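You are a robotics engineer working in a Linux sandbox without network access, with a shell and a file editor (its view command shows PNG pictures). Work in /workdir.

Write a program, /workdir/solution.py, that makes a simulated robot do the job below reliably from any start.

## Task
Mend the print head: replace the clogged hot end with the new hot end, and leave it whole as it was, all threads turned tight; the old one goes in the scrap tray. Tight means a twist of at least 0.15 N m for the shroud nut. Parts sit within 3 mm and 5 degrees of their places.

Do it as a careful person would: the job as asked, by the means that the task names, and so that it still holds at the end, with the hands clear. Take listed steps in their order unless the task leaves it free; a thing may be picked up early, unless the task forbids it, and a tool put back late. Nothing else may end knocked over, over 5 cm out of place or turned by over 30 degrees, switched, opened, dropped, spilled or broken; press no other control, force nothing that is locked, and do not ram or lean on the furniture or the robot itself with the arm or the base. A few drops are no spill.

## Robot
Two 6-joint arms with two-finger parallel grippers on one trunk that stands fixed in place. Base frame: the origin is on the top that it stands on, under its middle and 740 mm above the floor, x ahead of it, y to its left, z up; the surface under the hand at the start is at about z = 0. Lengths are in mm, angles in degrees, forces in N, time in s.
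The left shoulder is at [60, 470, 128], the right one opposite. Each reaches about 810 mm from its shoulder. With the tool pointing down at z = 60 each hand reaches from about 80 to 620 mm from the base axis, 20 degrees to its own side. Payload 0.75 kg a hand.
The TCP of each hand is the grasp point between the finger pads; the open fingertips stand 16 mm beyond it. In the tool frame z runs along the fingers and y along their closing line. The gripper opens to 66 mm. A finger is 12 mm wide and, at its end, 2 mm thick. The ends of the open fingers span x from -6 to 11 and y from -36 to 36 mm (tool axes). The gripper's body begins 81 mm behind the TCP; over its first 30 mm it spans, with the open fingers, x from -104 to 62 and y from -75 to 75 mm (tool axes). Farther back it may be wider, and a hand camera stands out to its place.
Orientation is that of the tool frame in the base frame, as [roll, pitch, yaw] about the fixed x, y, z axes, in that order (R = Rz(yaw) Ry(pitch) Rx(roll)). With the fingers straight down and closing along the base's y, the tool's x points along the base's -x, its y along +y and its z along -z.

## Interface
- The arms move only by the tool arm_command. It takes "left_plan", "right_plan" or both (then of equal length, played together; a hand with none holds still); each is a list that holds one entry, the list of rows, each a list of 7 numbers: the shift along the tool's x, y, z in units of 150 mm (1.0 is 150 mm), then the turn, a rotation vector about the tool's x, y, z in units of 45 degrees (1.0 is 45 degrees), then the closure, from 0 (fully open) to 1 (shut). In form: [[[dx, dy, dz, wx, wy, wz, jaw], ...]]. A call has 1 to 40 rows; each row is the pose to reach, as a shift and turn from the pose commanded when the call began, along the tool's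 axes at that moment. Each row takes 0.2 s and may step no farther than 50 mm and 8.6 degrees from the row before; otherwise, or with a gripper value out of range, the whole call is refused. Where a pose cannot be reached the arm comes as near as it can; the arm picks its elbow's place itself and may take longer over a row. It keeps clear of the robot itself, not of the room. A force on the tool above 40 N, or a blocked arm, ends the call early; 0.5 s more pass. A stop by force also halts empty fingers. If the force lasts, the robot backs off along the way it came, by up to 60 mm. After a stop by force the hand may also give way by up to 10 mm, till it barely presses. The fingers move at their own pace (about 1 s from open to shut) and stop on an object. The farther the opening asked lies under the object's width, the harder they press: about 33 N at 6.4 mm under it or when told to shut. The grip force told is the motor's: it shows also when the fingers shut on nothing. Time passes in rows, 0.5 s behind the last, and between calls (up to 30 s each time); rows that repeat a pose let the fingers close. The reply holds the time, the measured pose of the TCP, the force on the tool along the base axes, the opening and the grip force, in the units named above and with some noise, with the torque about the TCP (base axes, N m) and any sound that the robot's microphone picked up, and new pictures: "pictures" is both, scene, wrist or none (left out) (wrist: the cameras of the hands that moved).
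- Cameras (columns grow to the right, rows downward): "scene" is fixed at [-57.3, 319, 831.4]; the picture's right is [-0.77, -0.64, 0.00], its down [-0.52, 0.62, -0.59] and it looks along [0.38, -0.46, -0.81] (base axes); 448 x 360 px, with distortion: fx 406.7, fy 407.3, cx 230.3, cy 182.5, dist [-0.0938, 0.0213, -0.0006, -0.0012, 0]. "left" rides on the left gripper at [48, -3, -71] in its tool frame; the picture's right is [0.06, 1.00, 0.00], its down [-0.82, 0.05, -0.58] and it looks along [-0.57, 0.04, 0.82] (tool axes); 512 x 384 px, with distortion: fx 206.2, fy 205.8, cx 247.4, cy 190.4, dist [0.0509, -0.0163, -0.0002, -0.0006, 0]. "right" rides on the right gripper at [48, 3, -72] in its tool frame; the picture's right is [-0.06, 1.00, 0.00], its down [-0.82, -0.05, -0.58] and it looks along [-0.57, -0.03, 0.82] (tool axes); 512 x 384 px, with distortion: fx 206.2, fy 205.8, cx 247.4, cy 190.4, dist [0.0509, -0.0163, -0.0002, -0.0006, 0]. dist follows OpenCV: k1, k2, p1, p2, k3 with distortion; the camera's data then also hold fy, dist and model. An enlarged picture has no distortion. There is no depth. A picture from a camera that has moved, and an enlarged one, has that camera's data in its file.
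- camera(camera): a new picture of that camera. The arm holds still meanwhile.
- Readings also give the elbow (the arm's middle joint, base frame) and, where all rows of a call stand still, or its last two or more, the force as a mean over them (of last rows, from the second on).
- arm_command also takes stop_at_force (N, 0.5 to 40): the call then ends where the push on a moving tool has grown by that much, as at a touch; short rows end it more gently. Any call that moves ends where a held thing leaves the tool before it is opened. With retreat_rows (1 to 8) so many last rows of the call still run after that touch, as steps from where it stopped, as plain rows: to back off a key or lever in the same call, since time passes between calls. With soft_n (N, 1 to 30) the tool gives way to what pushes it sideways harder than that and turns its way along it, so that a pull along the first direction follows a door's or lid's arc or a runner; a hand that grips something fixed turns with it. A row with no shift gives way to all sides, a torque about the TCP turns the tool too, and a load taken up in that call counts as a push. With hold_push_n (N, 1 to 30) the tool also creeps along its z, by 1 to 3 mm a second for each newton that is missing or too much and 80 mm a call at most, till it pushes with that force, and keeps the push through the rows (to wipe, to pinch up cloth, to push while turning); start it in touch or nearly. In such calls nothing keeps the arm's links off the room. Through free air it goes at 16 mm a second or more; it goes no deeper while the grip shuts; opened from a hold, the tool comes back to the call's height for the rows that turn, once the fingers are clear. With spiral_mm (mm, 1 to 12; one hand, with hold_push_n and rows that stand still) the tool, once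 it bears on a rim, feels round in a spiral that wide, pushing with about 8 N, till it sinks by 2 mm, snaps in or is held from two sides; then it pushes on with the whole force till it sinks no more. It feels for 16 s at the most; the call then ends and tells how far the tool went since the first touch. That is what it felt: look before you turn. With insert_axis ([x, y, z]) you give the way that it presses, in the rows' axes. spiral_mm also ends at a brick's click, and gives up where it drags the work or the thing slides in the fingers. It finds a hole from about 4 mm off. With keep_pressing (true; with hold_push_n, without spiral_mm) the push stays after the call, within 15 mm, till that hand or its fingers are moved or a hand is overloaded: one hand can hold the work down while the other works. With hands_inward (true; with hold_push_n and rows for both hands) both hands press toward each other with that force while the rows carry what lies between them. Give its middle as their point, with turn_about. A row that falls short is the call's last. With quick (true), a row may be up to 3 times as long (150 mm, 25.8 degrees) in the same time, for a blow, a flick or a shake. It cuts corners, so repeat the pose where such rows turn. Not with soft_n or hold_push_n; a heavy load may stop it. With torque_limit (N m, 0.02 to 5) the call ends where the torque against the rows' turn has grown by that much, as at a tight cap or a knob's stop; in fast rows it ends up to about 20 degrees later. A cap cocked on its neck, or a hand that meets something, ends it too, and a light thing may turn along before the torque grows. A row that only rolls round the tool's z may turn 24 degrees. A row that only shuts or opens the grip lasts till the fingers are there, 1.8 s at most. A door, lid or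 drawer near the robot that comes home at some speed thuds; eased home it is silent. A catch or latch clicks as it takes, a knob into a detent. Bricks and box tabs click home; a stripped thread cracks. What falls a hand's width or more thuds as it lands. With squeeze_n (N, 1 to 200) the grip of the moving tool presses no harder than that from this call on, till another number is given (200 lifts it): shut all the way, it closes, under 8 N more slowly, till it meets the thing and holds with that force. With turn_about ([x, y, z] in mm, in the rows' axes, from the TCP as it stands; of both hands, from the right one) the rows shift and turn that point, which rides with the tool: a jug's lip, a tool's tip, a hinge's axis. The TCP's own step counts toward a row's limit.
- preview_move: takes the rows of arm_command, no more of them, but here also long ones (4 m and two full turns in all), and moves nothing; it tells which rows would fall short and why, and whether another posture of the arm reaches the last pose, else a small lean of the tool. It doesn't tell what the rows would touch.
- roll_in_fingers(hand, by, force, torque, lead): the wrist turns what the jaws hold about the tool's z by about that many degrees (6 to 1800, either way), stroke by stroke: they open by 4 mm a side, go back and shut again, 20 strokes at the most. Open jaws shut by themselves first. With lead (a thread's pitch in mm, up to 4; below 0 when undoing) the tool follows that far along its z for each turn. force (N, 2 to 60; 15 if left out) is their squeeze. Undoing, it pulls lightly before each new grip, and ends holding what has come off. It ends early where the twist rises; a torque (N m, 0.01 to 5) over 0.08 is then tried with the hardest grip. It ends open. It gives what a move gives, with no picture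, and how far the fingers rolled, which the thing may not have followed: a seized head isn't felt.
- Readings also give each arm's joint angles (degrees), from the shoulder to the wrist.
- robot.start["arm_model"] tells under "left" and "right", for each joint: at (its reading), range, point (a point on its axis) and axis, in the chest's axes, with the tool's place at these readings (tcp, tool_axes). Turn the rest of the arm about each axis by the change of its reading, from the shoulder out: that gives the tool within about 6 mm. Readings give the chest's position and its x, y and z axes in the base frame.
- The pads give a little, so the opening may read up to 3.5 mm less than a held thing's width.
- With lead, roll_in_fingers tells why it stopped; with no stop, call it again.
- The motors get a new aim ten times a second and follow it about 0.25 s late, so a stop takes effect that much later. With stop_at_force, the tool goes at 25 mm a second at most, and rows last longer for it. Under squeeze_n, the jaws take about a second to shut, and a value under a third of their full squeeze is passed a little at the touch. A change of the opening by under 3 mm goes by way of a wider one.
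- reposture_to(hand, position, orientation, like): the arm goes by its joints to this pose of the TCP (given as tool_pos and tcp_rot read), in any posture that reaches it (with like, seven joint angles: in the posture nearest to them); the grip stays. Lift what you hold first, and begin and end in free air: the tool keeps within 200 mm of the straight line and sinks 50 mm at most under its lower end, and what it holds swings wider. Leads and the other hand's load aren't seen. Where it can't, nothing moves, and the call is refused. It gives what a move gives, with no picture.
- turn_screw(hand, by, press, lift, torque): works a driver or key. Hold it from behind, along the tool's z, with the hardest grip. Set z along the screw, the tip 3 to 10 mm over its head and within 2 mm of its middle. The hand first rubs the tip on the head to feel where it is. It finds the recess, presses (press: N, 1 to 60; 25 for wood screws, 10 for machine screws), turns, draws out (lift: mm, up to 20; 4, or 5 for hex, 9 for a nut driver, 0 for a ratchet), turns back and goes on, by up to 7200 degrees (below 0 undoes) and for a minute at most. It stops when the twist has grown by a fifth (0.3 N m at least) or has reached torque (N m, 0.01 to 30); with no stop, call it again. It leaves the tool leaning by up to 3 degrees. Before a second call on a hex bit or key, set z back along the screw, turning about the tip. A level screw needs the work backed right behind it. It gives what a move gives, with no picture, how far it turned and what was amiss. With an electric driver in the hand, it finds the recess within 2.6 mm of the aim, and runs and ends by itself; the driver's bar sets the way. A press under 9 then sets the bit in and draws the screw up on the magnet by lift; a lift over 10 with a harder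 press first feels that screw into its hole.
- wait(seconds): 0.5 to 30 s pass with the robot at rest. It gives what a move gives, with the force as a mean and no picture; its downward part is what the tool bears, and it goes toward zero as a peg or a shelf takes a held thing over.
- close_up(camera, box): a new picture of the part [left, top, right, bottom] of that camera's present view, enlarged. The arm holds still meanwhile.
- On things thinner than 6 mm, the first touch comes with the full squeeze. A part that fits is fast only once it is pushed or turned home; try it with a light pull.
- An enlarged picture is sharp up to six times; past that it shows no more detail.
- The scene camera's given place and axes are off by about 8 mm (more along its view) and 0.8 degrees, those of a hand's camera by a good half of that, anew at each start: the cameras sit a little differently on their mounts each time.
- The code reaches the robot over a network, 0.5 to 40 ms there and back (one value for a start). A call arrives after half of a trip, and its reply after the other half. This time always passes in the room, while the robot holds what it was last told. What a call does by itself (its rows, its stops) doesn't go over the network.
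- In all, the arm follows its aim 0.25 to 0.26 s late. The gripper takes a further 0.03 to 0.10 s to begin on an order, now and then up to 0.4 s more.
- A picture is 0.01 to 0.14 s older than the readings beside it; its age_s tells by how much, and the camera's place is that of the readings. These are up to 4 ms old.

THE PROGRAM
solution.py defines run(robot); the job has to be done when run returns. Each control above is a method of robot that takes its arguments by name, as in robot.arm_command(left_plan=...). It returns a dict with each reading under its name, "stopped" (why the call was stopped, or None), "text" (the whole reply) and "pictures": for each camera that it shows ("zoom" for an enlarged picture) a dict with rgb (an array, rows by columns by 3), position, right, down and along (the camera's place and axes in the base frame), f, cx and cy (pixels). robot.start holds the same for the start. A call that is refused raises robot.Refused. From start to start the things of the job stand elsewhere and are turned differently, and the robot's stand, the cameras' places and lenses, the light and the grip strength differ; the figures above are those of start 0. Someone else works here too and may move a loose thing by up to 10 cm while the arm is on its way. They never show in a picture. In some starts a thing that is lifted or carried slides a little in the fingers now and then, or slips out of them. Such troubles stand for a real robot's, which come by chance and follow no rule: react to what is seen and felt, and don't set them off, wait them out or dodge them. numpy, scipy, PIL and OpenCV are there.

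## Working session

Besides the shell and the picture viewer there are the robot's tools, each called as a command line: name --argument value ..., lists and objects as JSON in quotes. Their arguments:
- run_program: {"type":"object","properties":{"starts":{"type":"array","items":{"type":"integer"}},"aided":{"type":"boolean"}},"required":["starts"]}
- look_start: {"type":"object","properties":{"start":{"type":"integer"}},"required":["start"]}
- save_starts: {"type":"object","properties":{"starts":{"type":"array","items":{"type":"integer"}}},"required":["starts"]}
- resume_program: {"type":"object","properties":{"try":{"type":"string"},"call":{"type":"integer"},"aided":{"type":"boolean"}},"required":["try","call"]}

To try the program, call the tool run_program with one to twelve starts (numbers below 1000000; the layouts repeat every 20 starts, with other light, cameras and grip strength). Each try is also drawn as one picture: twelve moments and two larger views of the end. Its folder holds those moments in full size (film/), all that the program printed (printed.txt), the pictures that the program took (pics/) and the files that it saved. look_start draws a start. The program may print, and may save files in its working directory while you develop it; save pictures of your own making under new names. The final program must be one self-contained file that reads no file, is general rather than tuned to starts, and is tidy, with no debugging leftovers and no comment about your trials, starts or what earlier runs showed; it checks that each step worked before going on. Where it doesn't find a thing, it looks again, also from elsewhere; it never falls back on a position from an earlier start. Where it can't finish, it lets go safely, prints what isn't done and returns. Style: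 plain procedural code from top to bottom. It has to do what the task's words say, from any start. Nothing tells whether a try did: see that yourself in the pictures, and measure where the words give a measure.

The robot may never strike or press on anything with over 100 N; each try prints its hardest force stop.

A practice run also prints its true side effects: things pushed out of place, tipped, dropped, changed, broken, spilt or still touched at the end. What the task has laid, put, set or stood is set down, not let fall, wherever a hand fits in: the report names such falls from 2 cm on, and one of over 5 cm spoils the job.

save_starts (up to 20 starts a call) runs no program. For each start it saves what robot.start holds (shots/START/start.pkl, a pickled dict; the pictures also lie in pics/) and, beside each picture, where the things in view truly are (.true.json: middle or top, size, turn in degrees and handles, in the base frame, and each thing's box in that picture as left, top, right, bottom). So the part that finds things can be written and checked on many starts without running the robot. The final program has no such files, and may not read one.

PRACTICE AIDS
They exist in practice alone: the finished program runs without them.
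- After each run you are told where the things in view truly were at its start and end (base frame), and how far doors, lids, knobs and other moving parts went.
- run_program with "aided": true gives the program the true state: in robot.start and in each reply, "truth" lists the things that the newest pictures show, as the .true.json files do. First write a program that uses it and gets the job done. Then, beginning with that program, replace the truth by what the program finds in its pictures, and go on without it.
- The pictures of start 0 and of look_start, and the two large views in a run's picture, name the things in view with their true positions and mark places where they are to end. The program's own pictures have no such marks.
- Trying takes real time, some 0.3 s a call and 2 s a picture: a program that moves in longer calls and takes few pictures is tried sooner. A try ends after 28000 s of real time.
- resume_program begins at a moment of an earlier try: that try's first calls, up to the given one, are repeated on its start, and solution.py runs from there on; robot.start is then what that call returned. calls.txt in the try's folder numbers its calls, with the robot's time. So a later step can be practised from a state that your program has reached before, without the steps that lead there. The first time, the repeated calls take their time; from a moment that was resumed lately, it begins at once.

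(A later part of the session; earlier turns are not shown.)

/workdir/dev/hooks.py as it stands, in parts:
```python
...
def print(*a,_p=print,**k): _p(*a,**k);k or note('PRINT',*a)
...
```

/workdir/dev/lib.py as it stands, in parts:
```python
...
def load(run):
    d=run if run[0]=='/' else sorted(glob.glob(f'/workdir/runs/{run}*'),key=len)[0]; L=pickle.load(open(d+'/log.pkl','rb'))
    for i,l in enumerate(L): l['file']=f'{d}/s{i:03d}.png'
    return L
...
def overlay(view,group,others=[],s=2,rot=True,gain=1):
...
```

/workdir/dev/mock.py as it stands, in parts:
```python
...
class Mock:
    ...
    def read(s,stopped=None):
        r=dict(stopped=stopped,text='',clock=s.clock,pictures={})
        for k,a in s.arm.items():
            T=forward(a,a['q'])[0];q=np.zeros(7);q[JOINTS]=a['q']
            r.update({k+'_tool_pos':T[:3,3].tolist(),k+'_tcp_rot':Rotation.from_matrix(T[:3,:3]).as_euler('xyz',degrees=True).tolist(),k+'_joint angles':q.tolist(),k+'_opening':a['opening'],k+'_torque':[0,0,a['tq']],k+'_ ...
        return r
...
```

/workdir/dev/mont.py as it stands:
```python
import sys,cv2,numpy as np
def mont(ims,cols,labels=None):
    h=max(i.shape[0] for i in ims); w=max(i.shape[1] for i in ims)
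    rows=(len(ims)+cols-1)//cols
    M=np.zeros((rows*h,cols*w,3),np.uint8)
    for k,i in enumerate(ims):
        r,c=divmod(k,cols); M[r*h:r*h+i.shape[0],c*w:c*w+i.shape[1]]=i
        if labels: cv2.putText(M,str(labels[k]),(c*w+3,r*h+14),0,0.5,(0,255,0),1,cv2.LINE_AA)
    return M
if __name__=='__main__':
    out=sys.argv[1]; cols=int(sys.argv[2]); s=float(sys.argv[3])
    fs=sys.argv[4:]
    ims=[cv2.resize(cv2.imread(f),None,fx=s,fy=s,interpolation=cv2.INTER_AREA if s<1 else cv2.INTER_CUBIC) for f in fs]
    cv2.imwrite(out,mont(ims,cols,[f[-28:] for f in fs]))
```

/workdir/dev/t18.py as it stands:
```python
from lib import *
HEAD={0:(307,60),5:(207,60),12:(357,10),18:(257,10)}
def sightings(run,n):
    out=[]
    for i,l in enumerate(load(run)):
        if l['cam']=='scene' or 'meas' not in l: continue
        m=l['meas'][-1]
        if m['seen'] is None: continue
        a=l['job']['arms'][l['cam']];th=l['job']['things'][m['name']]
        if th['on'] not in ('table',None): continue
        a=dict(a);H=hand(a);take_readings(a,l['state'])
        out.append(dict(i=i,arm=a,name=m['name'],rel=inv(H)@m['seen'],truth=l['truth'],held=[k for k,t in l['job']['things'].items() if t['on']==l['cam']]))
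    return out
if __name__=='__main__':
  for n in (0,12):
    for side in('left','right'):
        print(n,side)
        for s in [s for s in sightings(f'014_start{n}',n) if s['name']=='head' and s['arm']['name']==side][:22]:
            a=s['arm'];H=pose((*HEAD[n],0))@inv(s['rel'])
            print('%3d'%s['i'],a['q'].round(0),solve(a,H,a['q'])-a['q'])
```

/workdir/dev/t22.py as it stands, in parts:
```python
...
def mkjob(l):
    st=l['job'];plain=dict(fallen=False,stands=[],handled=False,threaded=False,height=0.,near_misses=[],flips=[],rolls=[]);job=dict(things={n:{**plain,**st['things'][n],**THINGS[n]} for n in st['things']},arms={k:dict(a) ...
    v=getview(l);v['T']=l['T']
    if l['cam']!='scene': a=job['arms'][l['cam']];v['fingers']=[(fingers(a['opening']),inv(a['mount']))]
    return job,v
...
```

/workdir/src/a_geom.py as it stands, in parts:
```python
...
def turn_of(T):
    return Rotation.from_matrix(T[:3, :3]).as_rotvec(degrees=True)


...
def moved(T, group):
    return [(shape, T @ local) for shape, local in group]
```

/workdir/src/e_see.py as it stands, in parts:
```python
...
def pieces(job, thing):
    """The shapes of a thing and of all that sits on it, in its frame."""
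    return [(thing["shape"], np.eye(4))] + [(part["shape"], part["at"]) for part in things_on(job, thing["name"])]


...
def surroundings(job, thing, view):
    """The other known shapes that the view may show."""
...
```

run_program --starts '[100,101,102,103,104,105,106,107,108,109,110,111]'

```text
start 100: the program ran to its end; ended at 1051 s after 552 calls; force stops 0; side effects: none; picture: runs/032_start100/film.png
truly, at the start (base frame, mm): new hot end middle [399.0, -24.0, 11.0], turned 178.0 degrees; neck clamp middle [307.0, 60.0, 43.0], turned -90.0 degrees; cooling fan middle [279.0, 60.0, 46.0], turned -90.0 degrees; fan shroud middle [282.0, 60.0, 46.0], turned -90.0 degrees; shroud nut middle [307.0, 89.0, 62.0], turned -90.0 degrees; shroud nut middle [307.0, 31.0, 62.0], turned -90.0 degrees; clogged hot end middle [275.0, 60.0, 29.0], turned -90.0 degrees; scrap top [252.0, -220.0, 4.0], turned -117.0 degrees; scrap tray middle [252.0, -220.0, 12.0], turned -117.0 degrees; leaflet middle [566.0, 5.0, 133.0], turned -94.0 degrees
truly, at the end (base frame, mm): new hot end middle [275.0, 60.0, 29.0], turned -90.0 degrees; neck clamp middle [307.0, 60.0, 43.0], turned -90.0 degrees; cooling fan middle [279.0, 60.0, 46.0], turned -90.0 degrees; fan shroud middle [283.0, 60.0, 46.0], turned -90.0 degrees; shroud nut middle [307.0, 89.0, 62.0], turned -39.0 degrees; shroud nut middle [307.0, 31.0, 62.0], turned -112.0 degrees; clogged hot end middle [258.0, -219.0, 15.0], turned 63.0 degrees; scrap top [252.0, -220.0, 4.0], turned -117.0 degrees; scrap tray middle [252.0, -220.0, 12.0], turned -117.0 degrees
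Setback: the tray isn't where it was.
The print head is mended.

start 101: the program ran to its end; ended at 968 s after 531 calls; force stops 0; side effects: none; picture: runs/032_start101/film.png
truly, at the start (base frame, mm): new hot end middle [262.0, -40.0, 11.0], turned -129.0 degrees; neck clamp middle [307.0, 60.0, 43.0], turned -90.0 degrees; cooling fan middle [279.0, 60.0, 46.0], turned -90.0 degrees; fan shroud middle [282.0, 60.0, 46.0], turned -90.0 degrees; shroud nut middle [307.0, 89.0, 62.0], turned -90.0 degrees; shroud nut middle [307.0, 31.0, 62.0], turned -90.0 degrees; clogged hot end middle [275.0, 60.0, 29.0], turned -90.0 degrees; scrap top [183.0, -189.0, 4.0], turned 40.0 degrees; leaflet middle [532.0, 133.0, 133.0], turned -84.0 degrees; scrap tray middle [183.0, -189.0, 12.0], turned 40.0 degrees
truly, at the end (base frame, mm): new hot end middle [275.0, 60.0, 29.0], turned -90.0 degrees; neck clamp middle [307.0, 60.0, 43.0], turned -90.0 degrees; cooling fan middle [279.0, 60.0, 46.0], turned -90.0 degrees; fan shroud middle [282.0, 60.0, 46.0], turned -90.0 degrees; shroud nut middle [307.0, 89.0, 62.0], turned -42.0 degrees; shroud nut middle [307.0, 31.0, 62.0], turned -180.0 degrees; clogged hot end middle [180.0, -185.0, 15.0], turned -140.0 degrees; scrap top [183.0, -188.0, 4.0], turned 40.0 degrees; scrap tray middle [183.0, -188.0, 12.0], turned 40.0 degrees; leaflet middle [532.0, 133.0, 133.0], turned -84.0 degrees
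Setback: the clamp lies elsewhere now.
The print head is mended.

start 102: the program ran to its end; ended at 988 s after 547 calls; force stops 0; side effects: none; picture: runs/032_start102/film.png
truly, at the start (base frame, mm): new hot end middle [384.0, -121.0, 11.0], turned 152.0 degrees; neck clamp middle [307.0, 60.0, 43.0], turned -90.0 degrees; cooling fan middle [279.0, 60.0, 46.0], turned -90.0 degrees; fan shroud middle [282.0, 60.0, 46.0], turned -90.0 degrees; shroud nut middle [307.0, 89.0, 62.0], turned -90.0 degrees; shroud nut middle [307.0, 31.0, 62.0], turned -90.0 degrees; clogged hot end middle [275.0, 60.0, 29.0], turned -90.0 degrees; scrap top [205.0, -148.0, 4.0], turned -115.0 degrees; leaflet middle [537.0, 81.0, 133.0], turned -91.0 degrees; scrap tray middle [205.0, -148.0, 12.0], turned -115.0 degrees
truly, at the end (base frame, mm): new hot end middle [275.0, 60.0, 29.0], turned -90.0 degrees; neck clamp middle [307.0, 60.0, 43.0], turned -90.0 degrees; cooling fan middle [279.0, 60.0, 46.0], turned -90.0 degrees; fan shroud middle [282.0, 59.0, 46.0], turned -90.0 degrees; shroud nut middle [307.0, 89.0, 62.0], turned -3.0 degrees; shroud nut middle [307.0, 31.0, 62.0], turned 152.0 degrees; clogged hot end middle [201.0, -145.0, 15.0], turned -115.0 degrees; scrap top [205.0, -147.0, 4.0], turned -115.0 degrees; scrap tray middle [205.0, -147.0, 12.0], turned -115.0 degrees; leaflet middle [537.0, 81.0, 133.0], turned -91.0 degrees
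The print head is mended.

start 103: the program ran to its end; ended at 997 s after 527 calls; force stops 0; side effects: none; picture: runs/032_start103/film.png
truly, at the start (base frame, mm): new hot end middle [354.0, 105.0, 11.0], turned -20.0 degrees; neck clamp middle [257.0, 60.0, 43.0], turned -90.0 degrees; cooling fan middle [229.0, 60.0, 46.0], turned -90.0 degrees; fan shroud middle [232.0, 60.0, 46.0], turned -90.0 degrees; shroud nut middle [257.0, 89.0, 62.0], turned -90.0 degrees; shroud nut middle [257.0, 31.0, 62.0], turned -90.0 degrees; clogged hot end middle [225.0, 60.0, 29.0], turned -90.0 degrees; scrap top [263.0, -162.0, 4.0], turned 163.0 degrees; leaflet middle [516.0, -8.0, 133.0], turned -89.0 degrees; scrap tray middle [263.0, -162.0, 12.0], turned 163.0 degrees
truly, at the end (base frame, mm): new hot end middle [225.0, 60.0, 29.0], turned -90.0 degrees; neck clamp middle [257.0, 60.0, 43.0], turned -90.0 degrees; cooling fan middle [229.0, 60.0, 46.0], turned -90.0 degrees; fan shroud middle [232.0, 60.0, 46.0], turned -90.0 degrees; shroud nut middle [257.0, 89.0, 62.0], turned -5.0 degrees; shroud nut middle [257.0, 31.0, 62.0], turned 129.0 degrees; clogged hot end middle [265.0, -156.0, 15.0], turned 164.0 degrees; scrap top [263.0, -162.0, 4.0], turned 163.0 degrees; scrap tray middle [263.0, -162.0, 12.0], turned 163.0 degrees
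Setback: the tray isn't where it was.
The print head is mended.

start 104: the program ran to its end; ended at 983 s after 539 calls; force stops 0; side effects: none; picture: runs/032_start104/film.png
truly, at the start (base frame, mm): new hot end middle [388.0, 203.0, 11.0], turned -59.0 degrees; neck clamp middle [357.0, 60.0, 43.0], turned -90.0 degrees; cooling fan middle [329.0, 60.0, 46.0], turned -90.0 degrees; fan shroud middle [332.0, 60.0, 46.0], turned -90.0 degrees; shroud nut middle [357.0, 89.0, 62.0], turned -90.0 degrees; shroud nut middle [357.0, 31.0, 62.0], turned -90.0 degrees; clogged hot end middle [325.0, 60.0, 29.0], turned -90.0 degrees; scrap top [341.0, -176.0, 4.0], turned -107.0 degrees; scrap tray middle [341.0, -176.0, 12.0], turned -107.0 degrees; leaflet middle [608.0, -16.0, 133.0], turned -90.0 degrees
truly, at the end (base frame, mm): new hot end middle [325.0, 60.0, 29.0], turned -90.0 degrees; neck clamp middle [357.0, 60.0, 43.0], turned -90.0 degrees; cooling fan middle [329.0, 60.0, 46.0], turned -90.0 degrees; fan shroud middle [332.0, 60.0, 46.0], turned -90.0 degrees; shroud nut middle [357.0, 89.0, 62.0], turned 13.0 degrees; shroud nut middle [357.0, 31.0, 62.0], turned 95.0 degrees; clogged hot end middle [343.0, -177.0, 15.0], turned 73.0 degrees; scrap top [342.0, -176.0, 4.0], turned -107.0 degrees; scrap tray middle [342.0, -176.0, 12.0], turned -107.0 degrees
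Setback: the tray isn't where it was.
The print head is mended.

start 105: the program ran to its end; ended at 1015 s after 556 calls; force stops 0; side effects: none; picture: runs/032_start105/film.png
truly, at the start (base frame, mm): new hot end middle [195.0, -86.0, 11.0], turned -82.0 degrees; neck clamp middle [207.0, 60.0, 43.0], turned -90.0 degrees; cooling fan middle [179.0, 60.0, 46.0], turned -90.0 degrees; fan shroud middle [182.0, 60.0, 46.0], turned -90.0 degrees; shroud nut middle [207.0, 89.0, 62.0], turned -90.0 degrees; shroud nut middle [207.0, 31.0, 62.0], turned -90.0 degrees; clogged hot end middle [175.0, 60.0, 29.0], turned -90.0 degrees; scrap top [30.0, -167.0, 4.0], turned 147.0 degrees; leaflet middle [400.0, 5.0, 133.0], turned -94.0 degrees; scrap tray middle [30.0, -167.0, 12.0], turned 147.0 degrees
truly, at the end (base frame, mm): new hot end middle [175.0, 60.0, 29.0], turned -90.0 degrees; neck clamp middle [207.0, 60.0, 43.0], turned -90.0 degrees; cooling fan middle [179.0, 60.0, 46.0], turned -90.0 degrees; fan shroud middle [183.0, 59.0, 46.0], turned -90.0 degrees; shroud nut middle [207.0, 89.0, 62.0], turned 75.0 degrees; shroud nut middle [207.0, 31.0, 62.0], turned 102.0 degrees; clogged hot end middle [27.0, -170.0, 15.0], turned -33.0 degrees; scrap top [30.0, -165.0, 4.0], turned 147.0 degrees; scrap tray middle [30.0, -165.0, 12.0], turned 147.0 degrees; leaflet middle [400.0, 5.0, 133.0], turned -94.0 degrees
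Setback: stopped in row 8 (left hand): the held thing left the tool; the commanded pose is now the measured one.
The print head is mended.

start 106: the program ran to its end; ended at 997 s after 533 calls; force stops 0; side effects: none; picture: runs/032_start106/film.png
truly, at the start (base frame, mm): new hot end middle [329.0, -60.0, 11.0], turned -54.0 degrees; neck clamp middle [257.0, 60.0, 43.0], turned -90.0 degrees; cooling fan middle [229.0, 60.0, 46.0], turned -90.0 degrees; fan shroud middle [232.0, 60.0, 46.0], turned -90.0 degrees; shroud nut middle [257.0, 89.0, 62.0], turned -90.0 degrees; shroud nut middle [257.0, 31.0, 62.0], turned -90.0 degrees; clogged hot end middle [225.0, 60.0, 29.0], turned -90.0 degrees; scrap top [278.0, -233.0, 4.0], turned 153.0 degrees; scrap tray middle [278.0, -233.0, 12.0], turned 153.0 degrees; leaflet middle [511.0, 24.0, 133.0], turned -89.0 degrees
truly, at the end (base frame, mm): new hot end middle [225.0, 60.0, 29.0], turned -90.0 degrees; neck clamp middle [257.0, 60.0, 43.0], turned -90.0 degrees; cooling fan middle [229.0, 60.0, 46.0], turned -90.0 degrees; fan shroud middle [233.0, 60.0, 46.0], turned -90.0 degrees; shroud nut middle [257.0, 89.0, 62.0], turned 73.0 degrees; shroud nut middle [257.0, 31.0, 62.0], turned 165.0 degrees; clogged hot end middle [281.0, -227.0, 15.0], turned 153.0 degrees; scrap top [278.0, -233.0, 4.0], turned 153.0 degrees; scrap tray middle [278.0, -233.0, 12.0], turned 153.0 degrees
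The print head is mended.

start 107: the program ran to its end; ended at 1000 s after 550 calls; force stops 0; side effects: none; picture: runs/032_start107/film.png
truly, at the start (base frame, mm): new hot end middle [184.0, -41.0, 11.0], turned 132.0 degrees; neck clamp middle [357.0, 60.0, 43.0], turned -90.0 degrees; cooling fan middle [329.0, 60.0, 46.0], turned -90.0 degrees; fan shroud middle [332.0, 60.0, 46.0], turned -90.0 degrees; shroud nut middle [357.0, 89.0, 62.0], turned -90.0 degrees; shroud nut middle [357.0, 31.0, 62.0], turned -90.0 degrees; clogged hot end middle [325.0, 60.0, 29.0], turned -90.0 degrees; scrap top [262.0, -231.0, 4.0], turned -78.0 degrees; scrap tray middle [262.0, -231.0, 12.0], turned -78.0 degrees; leaflet middle [580.0, 44.0, 133.0], turned -95.0 degrees
truly, at the end (base frame, mm): new hot end middle [325.0, 60.0, 29.0], turned -90.0 degrees; neck clamp middle [357.0, 60.0, 43.0], turned -90.0 degrees; cooling fan middle [329.0, 60.0, 46.0], turned -90.0 degrees; fan shroud middle [333.0, 60.0, 46.0], turned -90.0 degrees; shroud nut middle [357.0, 89.0, 62.0], turned -42.0 degrees; shroud nut middle [357.0, 31.0, 62.0], turned 77.0 degrees; clogged hot end middle [255.0, -231.0, 15.0], turned -77.0 degrees; scrap top [262.0, -231.0, 4.0], turned -78.0 degrees; scrap tray middle [262.0, -231.0, 12.0], turned -78.0 degrees
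The print head is mended.

start 108: the program ran to its end; ended at 1283 s after 711 calls; force stops 0; side effects: none; picture: runs/032_start108/film.png
truly, at the start (base frame, mm): new hot end middle [279.0, -74.0, 11.0], turned -66.0 degrees; neck clamp middle [307.0, 60.0, 43.0], turned -90.0 degrees; cooling fan middle [279.0, 60.0, 46.0], turned -90.0 degrees; fan shroud middle [282.0, 60.0, 46.0], turned -90.0 degrees; shroud nut middle [307.0, 89.0, 62.0], turned -90.0 degrees; shroud nut middle [307.0, 31.0, 62.0], turned -90.0 degrees; clogged hot end middle [275.0, 60.0, 29.0], turned -90.0 degrees; scrap top [324.0, -219.0, 4.0], turned -91.0 degrees; scrap tray middle [324.0, -219.0, 12.0], turned -91.0 degrees; leaflet middle [544.0, 155.0, 133.0], turned -95.0 degrees
truly, at the end (base frame, mm): new hot end middle [275.0, 60.0, 29.0], turned -90.0 degrees; neck clamp middle [307.0, 60.0, 43.0], turned -90.0 degrees; cooling fan middle [279.0, 60.0, 46.0], turned -90.0 degrees; fan shroud middle [283.0, 60.0, 46.0], turned -90.0 degrees; shroud nut middle [307.0, 89.0, 62.0], turned 74.0 degrees; shroud nut middle [307.0, 31.0, 62.0], turned 174.0 degrees; clogged hot end middle [322.0, -215.0, 15.0], turned -90.0 degrees; scrap top [324.0, -219.0, 4.0], turned -91.0 degrees; scrap tray middle [324.0, -219.0, 12.0], turned -91.0 degrees; leaflet middle [544.0, 155.0, 133.0], turned -95.0 degrees
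Setback: the tray isn't where it was.
Setback: the tray isn't where it was.
Setback: the tray isn't where it was.
Setback: the tray isn't where it was.
Setback: the tray isn't where it was.
Setback: the tray isn't where it was.
Setback: the tray isn't where it was.
Setback: the tray isn't where it was.
Setback: the tray isn't where it was.
Setback: the tray isn't where it was.
Setback: the tray isn't where it was.
Setback: the tray isn't where it was.
The print head is mended.

start 109: the program ran to its end; ended at 979 s after 541 calls; force stops 0; side effects: none; picture: runs/032_start109/film.png
truly, at the start (base frame, mm): new hot end middle [294.0, -63.0, 11.0], turned 96.0 degrees; neck clamp middle [307.0, 60.0, 43.0], turned -90.0 degrees; cooling fan middle [279.0, 60.0, 46.0], turned -90.0 degrees; fan shroud middle [282.0, 60.0, 46.0], turned -90.0 degrees; shroud nut middle [307.0, 89.0, 62.0], turned -90.0 degrees; shroud nut middle [307.0, 31.0, 62.0], turned -90.0 degrees; clogged hot end middle [275.0, 60.0, 29.0], turned -90.0 degrees; scrap top [226.0, -215.0, 4.0], turned -116.0 degrees; scrap tray middle [226.0, -215.0, 12.0], turned -116.0 degrees; leaflet middle [581.0, -48.0, 133.0], turned -91.0 degrees
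truly, at the end (base frame, mm): new hot end middle [275.0, 60.0, 29.0], turned -90.0 degrees; neck clamp middle [307.0, 60.0, 43.0], turned -90.0 degrees; cooling fan middle [279.0, 60.0, 46.0], turned -90.0 degrees; fan shroud middle [283.0, 60.0, 46.0], turned -90.0 degrees; shroud nut middle [307.0, 89.0, 62.0], turned -42.0 degrees; shroud nut middle [307.0, 31.0, 62.0], turned 121.0 degrees; clogged hot end middle [224.0, -212.0, 15.0], turned -116.0 degrees; scrap top [227.0, -215.0, 4.0], turned -116.0 degrees; scrap tray middle [227.0, -215.0, 12.0], turned -116.0 degrees
The print head is mended.

start 110: the program ran to its end; ended at 971 s after 538 calls; force stops 0; side effects: none; picture: runs/032_start110/film.png
truly, at the start (base frame, mm): new hot end middle [419.0, 156.0, 11.0], turned -5.0 degrees; neck clamp middle [307.0, 60.0, 43.0], turned -90.0 degrees; cooling fan middle [279.0, 60.0, 46.0], turned -90.0 degrees; fan shroud middle [282.0, 60.0, 46.0], turned -90.0 degrees; shroud nut middle [307.0, 89.0, 62.0], turned -90.0 degrees; shroud nut middle [307.0, 31.0, 62.0], turned -90.0 degrees; clogged hot end middle [275.0, 60.0, 29.0], turned -90.0 degrees; scrap top [317.0, -275.0, 4.0], turned -127.0 degrees; leaflet middle [584.0, 1.0, 133.0], turned -91.0 degrees; scrap tray middle [317.0, -275.0, 12.0], turned -127.0 degrees
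truly, at the end (base frame, mm): new hot end middle [275.0, 60.0, 29.0], turned -90.0 degrees; cooling fan middle [279.0, 60.0, 46.0], turned -90.0 degrees; fan shroud middle [283.0, 60.0, 46.0], turned -90.0 degrees; shroud nut middle [307.0, 89.0, 62.0], turned -56.0 degrees; shroud nut middle [307.0, 31.0, 62.0], turned 144.0 degrees; clogged hot end middle [313.0, -269.0, 15.0], turned -127.0 degrees; scrap top [317.0, -275.0, 4.0], turned -127.0 degrees; scrap tray middle [317.0, -275.0, 12.0], turned -127.0 degrees
Setback: the left nut lies elsewhere now.
The print head is mended.

start 111: the program ran to its end; ended at 1064 s after 573 calls; force stops 0; side effects: none; picture: runs/032_start111/film.png
truly, at the start (base frame, mm): new hot end middle [381.0, -15.0, 11.0], turned -19.0 degrees; neck clamp middle [307.0, 60.0, 43.0], turned -90.0 degrees; cooling fan middle [279.0, 60.0, 46.0], turned -90.0 degrees; fan shroud middle [282.0, 60.0, 46.0], turned -90.0 degrees; shroud nut middle [307.0, 89.0, 62.0], turned -90.0 degrees; shroud nut middle [307.0, 31.0, 62.0], turned -90.0 degrees; clogged hot end middle [275.0, 60.0, 29.0], turned -90.0 degrees; scrap top [356.0, -286.0, 4.0], turned -103.0 degrees; scrap tray middle [356.0, -286.0, 12.0], turned -103.0 degrees; leaflet middle [527.0, 73.0, 133.0], turned -92.0 degrees
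truly, at the end (base frame, mm): new hot end middle [275.0, 60.0, 29.0], turned -90.0 degrees; neck clamp middle [307.0, 60.0, 43.0], turned -90.0 degrees; cooling fan middle [279.0, 60.0, 46.0], turned -90.0 degrees; fan shroud middle [283.0, 60.0, 46.0], turned -90.0 degrees; shroud nut middle [307.0, 89.0, 62.0], turned 1.0 degrees; shroud nut middle [307.0, 31.0, 62.0], turned 167.0 degrees; clogged hot end middle [360.0, -285.0, 15.0], turned 78.0 degrees; scrap top [356.0, -286.0, 4.0], turned -103.0 degrees; scrap tray middle [356.0, -286.0, 12.0], turned -103.0 degrees; leaflet middle [527.0, 73.0, 133.0], turned -92.0 degrees
Setback: the clogged hot end lies elsewhere now.
The print head is mended.
```

```bash
cd /workdir; for s in 100 103 104 108; do echo == $s; grep -n "tray" runs/032_start$s/notes.txt | cut -c1-170 | head -24; done
```

```text
== 100
40:[28 83s] measure #16 tray(None) o0.96 0.97 o0.99 -> [ 0.6 -1.5 -4.8] [ 0.7 -0.3  2.4]
43:[31 87s] measure #18 tray(None) o0.98 0.98 o1.00 -> [-0.5 -0.5 -1.2] [-0.   0.1 -0. ]
45:[33 90s] measure #19 tray(table) 1.0 o0.99 -> [-0.2 -0.4 -0.7] [-0.1 -0.5  0. ]
46:[33 90s] find tray table [ 250.8 -222.1   -1.2] [ 0.  -0.  62.4]
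108:[88 207s] measure #30 right nut(astray) 0.93 o0.87 -> [-0.1  0.3  0.8] [0.2 0.9 0. ]
160:[136 305s] measure #36 left nut(astray) 0.89 o0.86 -> [-0.2  0.   0.4] [ 0.3 -0.1  0.3]
181:[154 339s] measure #42 shroud(astray) 0.88 o0.95 -> [-0.1 -0.3 -0.5] [ 0.2 -0.5 -0.2]
202:[171 365s] measure #48 fan(astray) 0.94 o0.98 -> [0.3 0.1 0.1] [0.1 0.3 0.1]
223:[187 393s] measure #54 clamp(astray) 0.92 o0.94 -> [ 0.1 -0.1 -0.3] [ 0.5 -0.   0.2]
226:[187 393s] CHECKPOINT bring clogged hot end tray
244:[206 425s] measure #60 clogged hot end(astray) 0.93 o0.92 -> [ 0.3 -0.1  0.2] [-0.1  0.3 -0.1]
260:[220 455s] measure #64 tray(table) 0.79 o0.89 -> [-0.9  0.2 -0.1] [-0.1 -0.1  0.3]
261:[222 455s] measure #66 tray(None) o0.75 0.8 o0.83 -> [ 2.3 -0.3 -0.9] [ -0.2  -1.8 -14.7]
262:[222 455s] measure #66 tray(None) 0.78 o0.82 -> [ 1.8  5.9 -1.1] [ 0.2 -0.  15.1]
263:[222 455s] measure #66 tray(None) 0.1 0.16 -> NONE
264:[222 455s] PRINT Setback: the tray isn't where it was.
268:[227 467s] measure #68 tray(None) o0.98 1.0 o0.99 -> [ 0.3 -0.9 -1.3] [ 0.5  0.3 -0.4]
270:[229 469s] measure #69 tray(table) 1.0 o0.98 -> [-0.2  0.2 -0.7] [ 0.2 -0.3  0.1]
271:[229 469s] find tray table [ 251.5 -222.7   -1.3] [ 0.   0.  62.3]
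274:[231 473s] measure #70 tray(table) 0.82 o0.91 -> [0.2 0.9 0.1] [ 0.3 -0.2  0.3]
281:[238 484s] measure #72 clogged hot end(astray) 0.87 o0.91 -> [-0.2 -0.1  0.2] [0.3 0.3 0. ]
282:[238 484s] set_down === right clogged hot end on tray [ 3.  -0.6  4.7] [-0.4  0.3 89.7]
300:[254 514s] measure #76 new hot end(astray) 0.98 o0.93 -> [-0.   0.1  0.2] [-0.1 -0.   0. ]
332:[287 572s] measure #85 new hot end(astray) 0.91 o0.93 -> [ 0.   0.2 -0.2] [0.  0.1 0.1]
== 103
42:[29 86s] measure #16 tray(None) o0.97 0.98 o0.98 -> [ 0.3  0.1 -2.5] [-0.1  0.3 -1.8]
45:[32 91s] measure #18 tray(None) o0.99 1.0 o0.99 -> [ 1.2 -0.9 -2.1] [-0.3  0.3 -0.1]
47:[34 93s] measure #19 tray(table) 1.0 o1.00 -> [-0.6 -0.4  0.7] [ 0.8 -1.   0.3]
48:[34 93s] find tray table [ 257.7 -161.2   -2.1] [  0.  -0. -17.]
112:[89 203s] measure #30 right nut(astray) 0.89 o0.87 -> [0.1 0.2 0.5] [-0.7  0.5 -0.1]
164:[131 292s] measure #36 left nut(astray) 0.89 o0.87 -> [ 0.1 -0.3  0.4] [-0.1 -0.6  0.3]
185:[149 326s] measure #42 shroud(astray) 0.88 o0.93 -> [ 0.1 -0.8 -0.1] [ 0.1 -1.1  0.1]
207:[166 353s] measure #48 fan(astray) 0.89 o0.72 -> [ 0.3 -0.4  0.1] [0.2 0.1 0.1]
228:[182 379s] measure #54 clamp(astray) 0.94 o0.94 -> [0.3 0.4 0.9] [ 0.9 -0.1 -0.3]
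231:[182 379s] CHECKPOINT bring clogged hot end tray
249:[201 409s] measure #60 clogged hot end(astray) 0.94 o0.93 -> [ 0.1 -0.3  0. ] [0.2 0.  0. ]
263:[215 442s] measure #63 tray(table) 0.72 0.73 o0.95 -> [-1.   0.   1.2] [ 0.3 -0.2 -0.1]
264:[217 442s] measure #65 tray(None) o0.78 0.73 0.73 o0.82 -> [ 1.8  2.8 -0.8] [ 0.7 -1.1 -0.1]
265:[217 442s] measure #65 tray(None) 0.13 0.11 -> NONE
266:[217 442s] measure #65 tray(None) 0.15 0.13 -> NONE
267:[217 442s] PRINT Setback: the tray isn't where it was.
271:[222 451s] measure #67 tray(None) o0.95 0.99 o0.97 -> [ 0.5  1.1 -2.8] [ 0.3 -0.1  0.3]
273:[224 453s] measure #68 tray(table) 0.98 o0.98 -> [-0.7  0.5  1.6] [ 0.8 -1.2  0.1]
274:[224 453s] find tray table [ 257.6 -161.4   -2.8] [  0.   -0.  -16.8]
277:[226 458s] measure #69 tray(table) 0.76 0.76 o0.95 -> [-0.9  0.6  2. ] [ 0.3 -0.1 -0.3]
278:[228 458s] measure #71 tray(None) o0.79 0.76 0.76 o0.82 -> [ 1.8  4.5 -0.7] [ 0.6 -1.3 -0.2]
279:[228 458s] measure #71 tray(None) 0.05 0.15 -> NONE
280:[228 458s] measure #71 tray(None) 0.11 0.15 -> NONE
287:[235 470s] measure #73 clogged hot end(astray) 0.87 o0.91 -> [-0.2  0.1  0.3] [ 0.1  0.4 -0.1]
== 104
37:[30 68s] measure #17 tray(None) o0.96 0.94 o0.98 -> [-0.   1.1  0.3] [ 0.5 -0.2 -1.5]
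40:[33 73s] measure #19 tray(None) o0.99 1.0 o0.99 -> [-0.6 -0.3 -1.4] [-0.3 -0.5  0.1]
42:[35 75s] measure #20 tray(table) 1.0 o0.99 -> [0.5 0.3 0.3] [ 0.2  0.1 -0.2]
43:[35 75s] find tray table [ 342.3 -172.4   -1.4] [ 0.  -0.  73.6]
109:[94 189s] measure #31 right nut(astray) 0.86 o0.86 -> [-0.   0.5  0.1] [-0.6 -0.2  0.1]
161:[140 285s] measure #37 left nut(astray) 0.88 o0.85 -> [ 0.3 -0.2  0.1] [-0.  -0.4  0.2]
182:[158 318s] measure #43 shroud(astray) 0.85 o0.94 -> [-0.6  0.2 -0.1] [ 0.1 -0.2  0.3]
203:[175 344s] measure #49 fan(astray) 0.93 o0.98 -> [ 0.1 -0.2  0. ] [0.1 0.2 0. ]
224:[193 373s] measure #55 clamp(astray) 0.95 o0.95 -> [-0.2  0.2  0.2] [ 1.5  0.  -0.1]
227:[193 373s] CHECKPOINT bring clogged hot end tray
245:[211 403s] measure #61 clogged hot end(astray) 0.89 o0.90 -> [ 0.1 -0.2 -0.6] [ 0.2  0.5 -0. ]
260:[225 435s] measure #64 tray(table) 0.79 o0.87 -> [-0.4 -0.9  1.1] [-0.5  0.   0. ]
261:[227 435s] measure #66 tray(None) o0.77 0.88 o0.78 -> [ 1.6 -0.2  0. ] [-0.3  0.3 -0.2]
262:[227 435s] measure #66 tray(None) 0.18 0.12 -> NONE
263:[227 435s] measure #66 tray(None) 0.18 0.15 -> NONE
264:[227 435s] PRINT Setback: the tray isn't where it was.
268:[232 447s] measure #68 tray(None) o0.97 1.0 o1.00 -> [-0.1 -3.8 -1.2] [-0.  -0.4  0.2]
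270:[234 449s] measure #69 tray(table) 1.0 o0.99 -> [0.5 0.1 0.4] [ 0.2  0.1 -0.1]
271:[234 449s] find tray table [ 342.2 -172.5   -1.2] [ 0.  -0.  73.5]
274:[236 454s] measure #70 tray(table) 0.83 o0.93 -> [-0.1 -0.7  0.9] [ 0.1 -0.3 -0.1]
281:[243 465s] measure #72 clogged hot end(astray) 0.86 o0.92 -> [-0.  -0.2 -0.2] [ 0.1  0.2 -0.1]
282:[243 465s] set_down === right clogged hot end on tray [-0.1  2.   4.7] [-0.6  0.  89.9]
315:[274 515s] measure #81 new hot end(astray) 0.86 o0.93 -> [-0.5  0.  -0.1] [ 0.   0.6 -0. ]
347:[305 568s] measure #89 clamp(astray) 0.88 o0.90 -> [-0.  -0.  -0.1] [ 0.5  0.2 -0.1]
== 108
39:[30 82s] measure #18 tray(None) o0.93 0.87 o0.94 -> [ 2.7  1.1 -5.4] [ 0.1  0.6 -0.7]
40:[30 82s] measure #18 tray(None) 0.12 0.15 -> NONE
41:[30 82s] measure #18 tray(None) 0.14 0.25 -> NONE
44:[33 87s] measure #20 tray(None) o0.97 0.96 o0.99 -> [ 1.4  1.4 -3. ] [ 0.3  0.6 -0.1]
46:[35 89s] measure #21 tray(table) 1.0 o0.99 -> [-1.1  0.4  0.6] [-0.2 -0.4 -0.1]
47:[35 89s] find tray table [ 319.8 -217.7   -3. ] [  0.    0.  -90.8]
110:[88 199s] measure #32 right nut(astray) 0.92 o0.90 -> [0.1 0.1 0.6] [-0.1  0.8 -0.4]
161:[128 291s] measure #38 left nut(astray) 0.93 o0.89 -> [-0.4  0.1  0.3] [-0.6 -0.4  0.3]
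182:[146 319s] measure #44 shroud(astray) 0.86 o0.95 -> [-0.2  0.1 -0.3] [ 0.1 -0.5  0.1]
203:[162 343s] measure #50 fan(astray) 0.92 o0.85 -> [ 0.3 -0.2  0.4] [ 0.2 -0.3  0.1]
224:[178 368s] measure #56 clamp(astray) 0.98 o0.96 -> [ 0.5 -0.2 -0.5] [0.2 0.2 0.1]
227:[178 368s] CHECKPOINT bring clogged hot end tray
245:[195 396s] measure #62 clogged hot end(astray) 0.93 o0.90 -> [0.6 0.2 0.1] [0.1 0.1 0.1]
259:[208 426s] measure #65 tray(table) 0.76 0.76 o0.94 -> [-0.8 -1.9  1.6] [-0.4  0.1 -0.1]
260:[210 426s] measure #67 tray(None) o0.75 0.84 o0.81 -> [-3.2 -1.3 -1.6] [ -0.4  -0.2 -15. ]
261:[210 426s] measure #67 tray(None) 0.65 0.82 o0.80 -> [-4.7 -5.  -1.6] [-0.4 -0.2 14.8]
262:[210 426s] measure #67 tray(None) 0.15 0.18 -> NONE
263:[210 426s] PRINT Setback: the tray isn't where it was.
267:[216 439s] measure #69 tray(None) o0.97 0.95 o0.99 -> [ 1.2  0.9 -3. ] [0.2 0.7 0.1]
269:[218 441s] measure #70 tray(table) 1.0 o0.99 -> [-0.8  0.4  0.6] [-0.3 -0.4 -0.2]
270:[218 441s] find tray table [ 319.4 -217.6   -3. ] [  0.    0.  -90.7]
273:[221 450s] measure #71 tray(table) 0.74 0.74 o0.96 -> [-0.9 -1.4  1.4] [-0.4  0.1 -0.1]
274:[223 450s] measure #73 tray(None) o0.78 0.85 o0.82 -> [-2.4 -1.2 -1.8] [-0.5 -0.1 -0.1]
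275:[223 450s] measure #73 tray(None) 0.1 0.18 -> NONE
```

```bash
cd /workdir/dev; cat ov.py; python ov.py 2 032_start108:65 032_start108:67 032_start104:64 032_start104:66; python - <<'EOF'
exec(open('lib.py').read())
for r,ii in (('032_start108',(65,67)),('032_start104',(64,66)),('032_start103',(63,65))):
    L=load(r)
    for i in ii:
        for m in L[i]['meas']:
            if m['seen'] is not None: print(r,i,m['guess'][:3,3],m['seen'][:3,3],turn_of(m['seen']))
EOF
```

```text
from t22 import *
ims=[];ids=[]
for a in sys.argv[2:]:
    run,i=a.split(':');l=load(run)[int(i)];job,v=mkjob(l)
    for k,t in job['things'].items(): t['name']=k
    if 'meas' in l:
        m=l['meas'][-1];t=job['things'][m['name']];T=m['guess'] if m['seen'] is None else m['seen']
        ims.append(overlay(v,moved(T,pieces(job,t)),surroundings(job,t,v),s=1.5 if 0 else 2))
    else: ims.append(overlay(v,[],s=2))
    ids.append(a)
im=mont(ims,int(sys.argv[1]),ids);k=min(1,1600/im.shape[1])
cv2.imwrite('m1.png',cv2.resize(im,None,fx=k,fy=k,interpolation=cv2.INTER_AREA))
032_start108 65 [ 319.81 -217.69   -3.04] [ 317.87 -216.86   -1.45] [ -0.23   0.33 -90.93]
032_start108 67 [ 346.17 -220.15    0.  ] [ 344.07 -217.38   -1.62] [ -0.48   0.06 -90.8 ]
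032_start108 67 [ 347.85 -223.19    0.  ] [ 344.25 -217.32   -1.6 ] [ -0.45   0.26 -91.  ]
032_start104 64 [ 342.29 -172.36   -1.37] [ 343.09 -173.04   -0.27] [-0.41 -0.3  73.57]
032_start104 66 [ 367.5  -181.78    0.  ] [ 368.18 -180.37    0.02] [-0.47  0.06 73.34]
032_start103 63 [ 257.65 -161.18   -2.05] [ 256.77 -160.82   -0.89] [  0.25  -0.2  -17.04]
032_start103 65 [ 247.68 -183.87    0.  ] [ 250.43 -181.68   -0.83] [  0.5   -1.2  -17.05]
```

View /workdir/dev/m1.png

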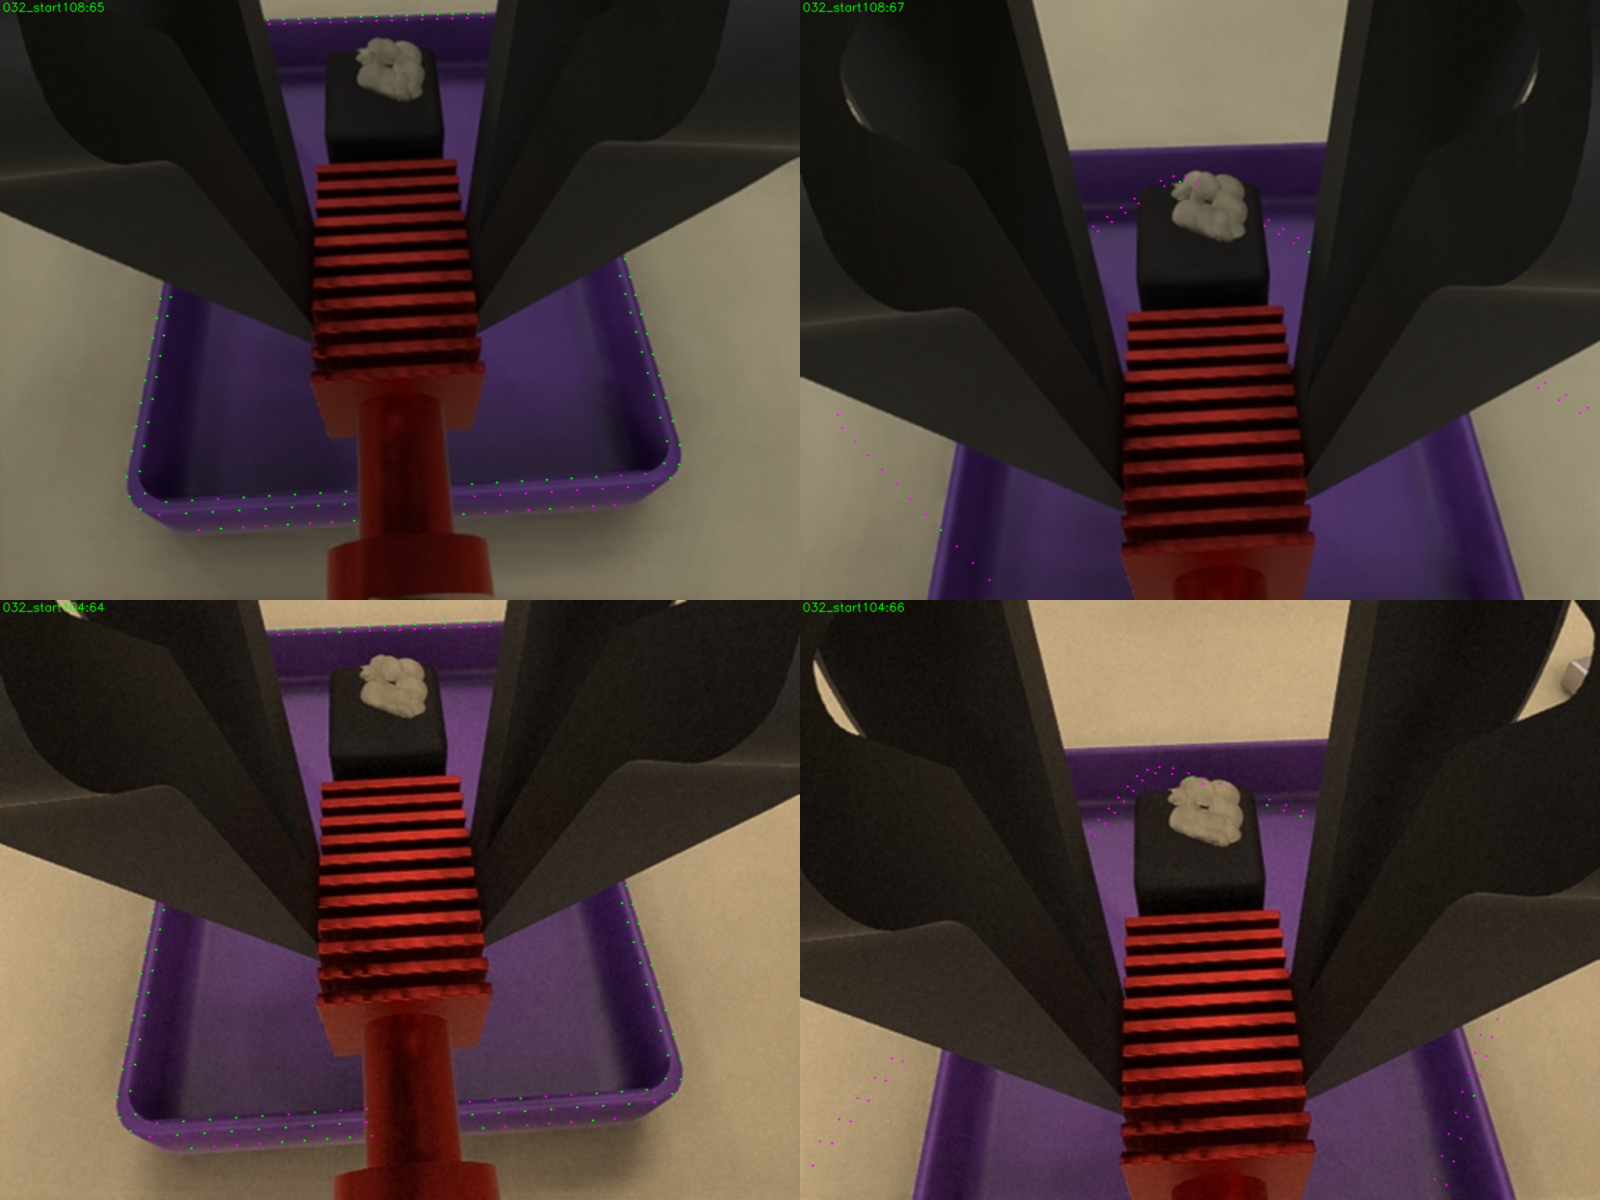

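```bash
cd /workdir; for d in runs/032_* runs/020_* runs/027_*; do echo -n "$(basename $d): "; awk '/CHECKPOINT bring clogged/{f=1} /CHECKPOINT bring new/{f=0} f&&/measure.* tray\(table\)/{printf "%s ", $6}' $d/notes.txt | cut -c1-60; echo; done; cat dev/t22.py
```

```text
032_start100: 0.79 1.0 0.82 

032_start101: 0.82 

032_start102: 0.84 

032_start103: 0.72 0.98 0.76 

032_start104: 0.79 1.0 0.83 

032_start105: 0.83 

032_start106: 0.78 

032_start107: 0.88 

032_start108: 0.76 1.0 0.74 0.99 0.76 0.99 0.74 0.99 0.76 0.99 0.76 1.0 0.

032_start109: 0.84 

032_start110: 0.88 

032_start111: 0.84 

020_start1: 0.84 

020_start10: 0.91 

020_start13: 0.88 

020_start14: 0.79 

020_start17: 0.8 

020_start2: 0.84 

020_start3: 0.78 

020_start4: 0.89 

020_start6: 0.85 

020_start7: 0.78 

020_start8: 0.81 

020_start9: 0.87 

027_start1: 0.76 

027_start10: 0.9 

027_start12: 0.89 

027_start13: 0.85 0.88 0.84 

027_start17: 0.79 

027_start4: 0.8 0.84 

027_start6: 0.83 0.87 0.85 

027_start8: 0.81 

from t18 import *
def mkjob(l):
    st=l['job'];plain=dict(fallen=False,stands=[],handled=False,threaded=False,height=0.,near_misses=[],flips=[],rolls=[]);job=dict(things={n:{**plain,**st['things'][n],**THINGS[n]} for n in st['things']},arms={k:dict(a) for k,a in st['arms'].items()},**{"felt":[],"tried":[],**st['rest']})
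    v=getview(l);v['T']=l['T']
    if l['cam']!='scene': a=job['arms'][l['cam']];v['fingers']=[(fingers(a['opening']),inv(a['mount']))]
    return job,v
if __name__=='__main__':
  R={}
  for n in (0,5,12,18):
    L=load(f'014_start{n}')
    for i,l in enumerate(L):
        if 'meas' not in l: continue
        m=l['meas'][-1];nm=m['name']
        if m['seen'] is None or l['job']['things'][nm]['on']!='head' or i>52: continue
        job,v=mkjob(L[i-1]);head=job['things']['head']
        for t in things_on(job,'head'): t['at']=t['home']@pose(turn=(0,0,22.5 if t.get('threaded') and len(sys.argv)>1 else 0))
        sh,s1,_=fit(v,moved(L[i-1]['meas'][-1]['seen'],pieces(job,head)),surroundings(job,head,v),head['at'],[5,5,5,2,2,2],(8,5,3));seen=sh@L[i-1]['meas'][-1]['seen']
        _,v2=mkjob(l);v2['T']=head['at']@inv(seen)@v['T'];t=job['things'][nm]
        g=v2['T']@inv(l['T'])@m['seen']
        sh,s2,_=fit(v2,[(t['shape'],g)],surroundings(job,t,v2),g,[5,5,5,2,2,2],(8,5,3))
        e=inv(head['at']@pose(t['home'][:3,3]))@sh@g
        R.setdefault(nm[-3:],[]).append(np.r_[n,i,e[:3,3],e[1,2]*-57.3,e[0,2]*57.3,yaw_of(e),s1,s2])
  for k,r in R.items():
    r=np.array(r)
    if k=='nut': print(r)
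    print(k,len(r),r[:,2:].mean(0),r[:,2:8].std(0))
```

```bash
cd /workdir/dev; cat > t41.py <<'EOF'
from t22 import *
ims=[]
for run,i in (('032_start103',63),('032_start108',65)):
    l=load(run)[i];job,v=mkjob(l)
    for k,t in job['things'].items(): t['name']=k
    m=l['meas'][-1];t=job['things']['tray']
    im=overlay(v,moved(m['seen'],pieces(job,t)),surroundings(job,t,v),s=5,gain=1.5)
    ims.append(im[1250:1850,300:1100]);ims.append(im[0:600,800:1600])
cv2.imwrite('m1.png',mont(ims,2,list('abcd')))
EOF
python t41.py
```

```text
(no output)
```

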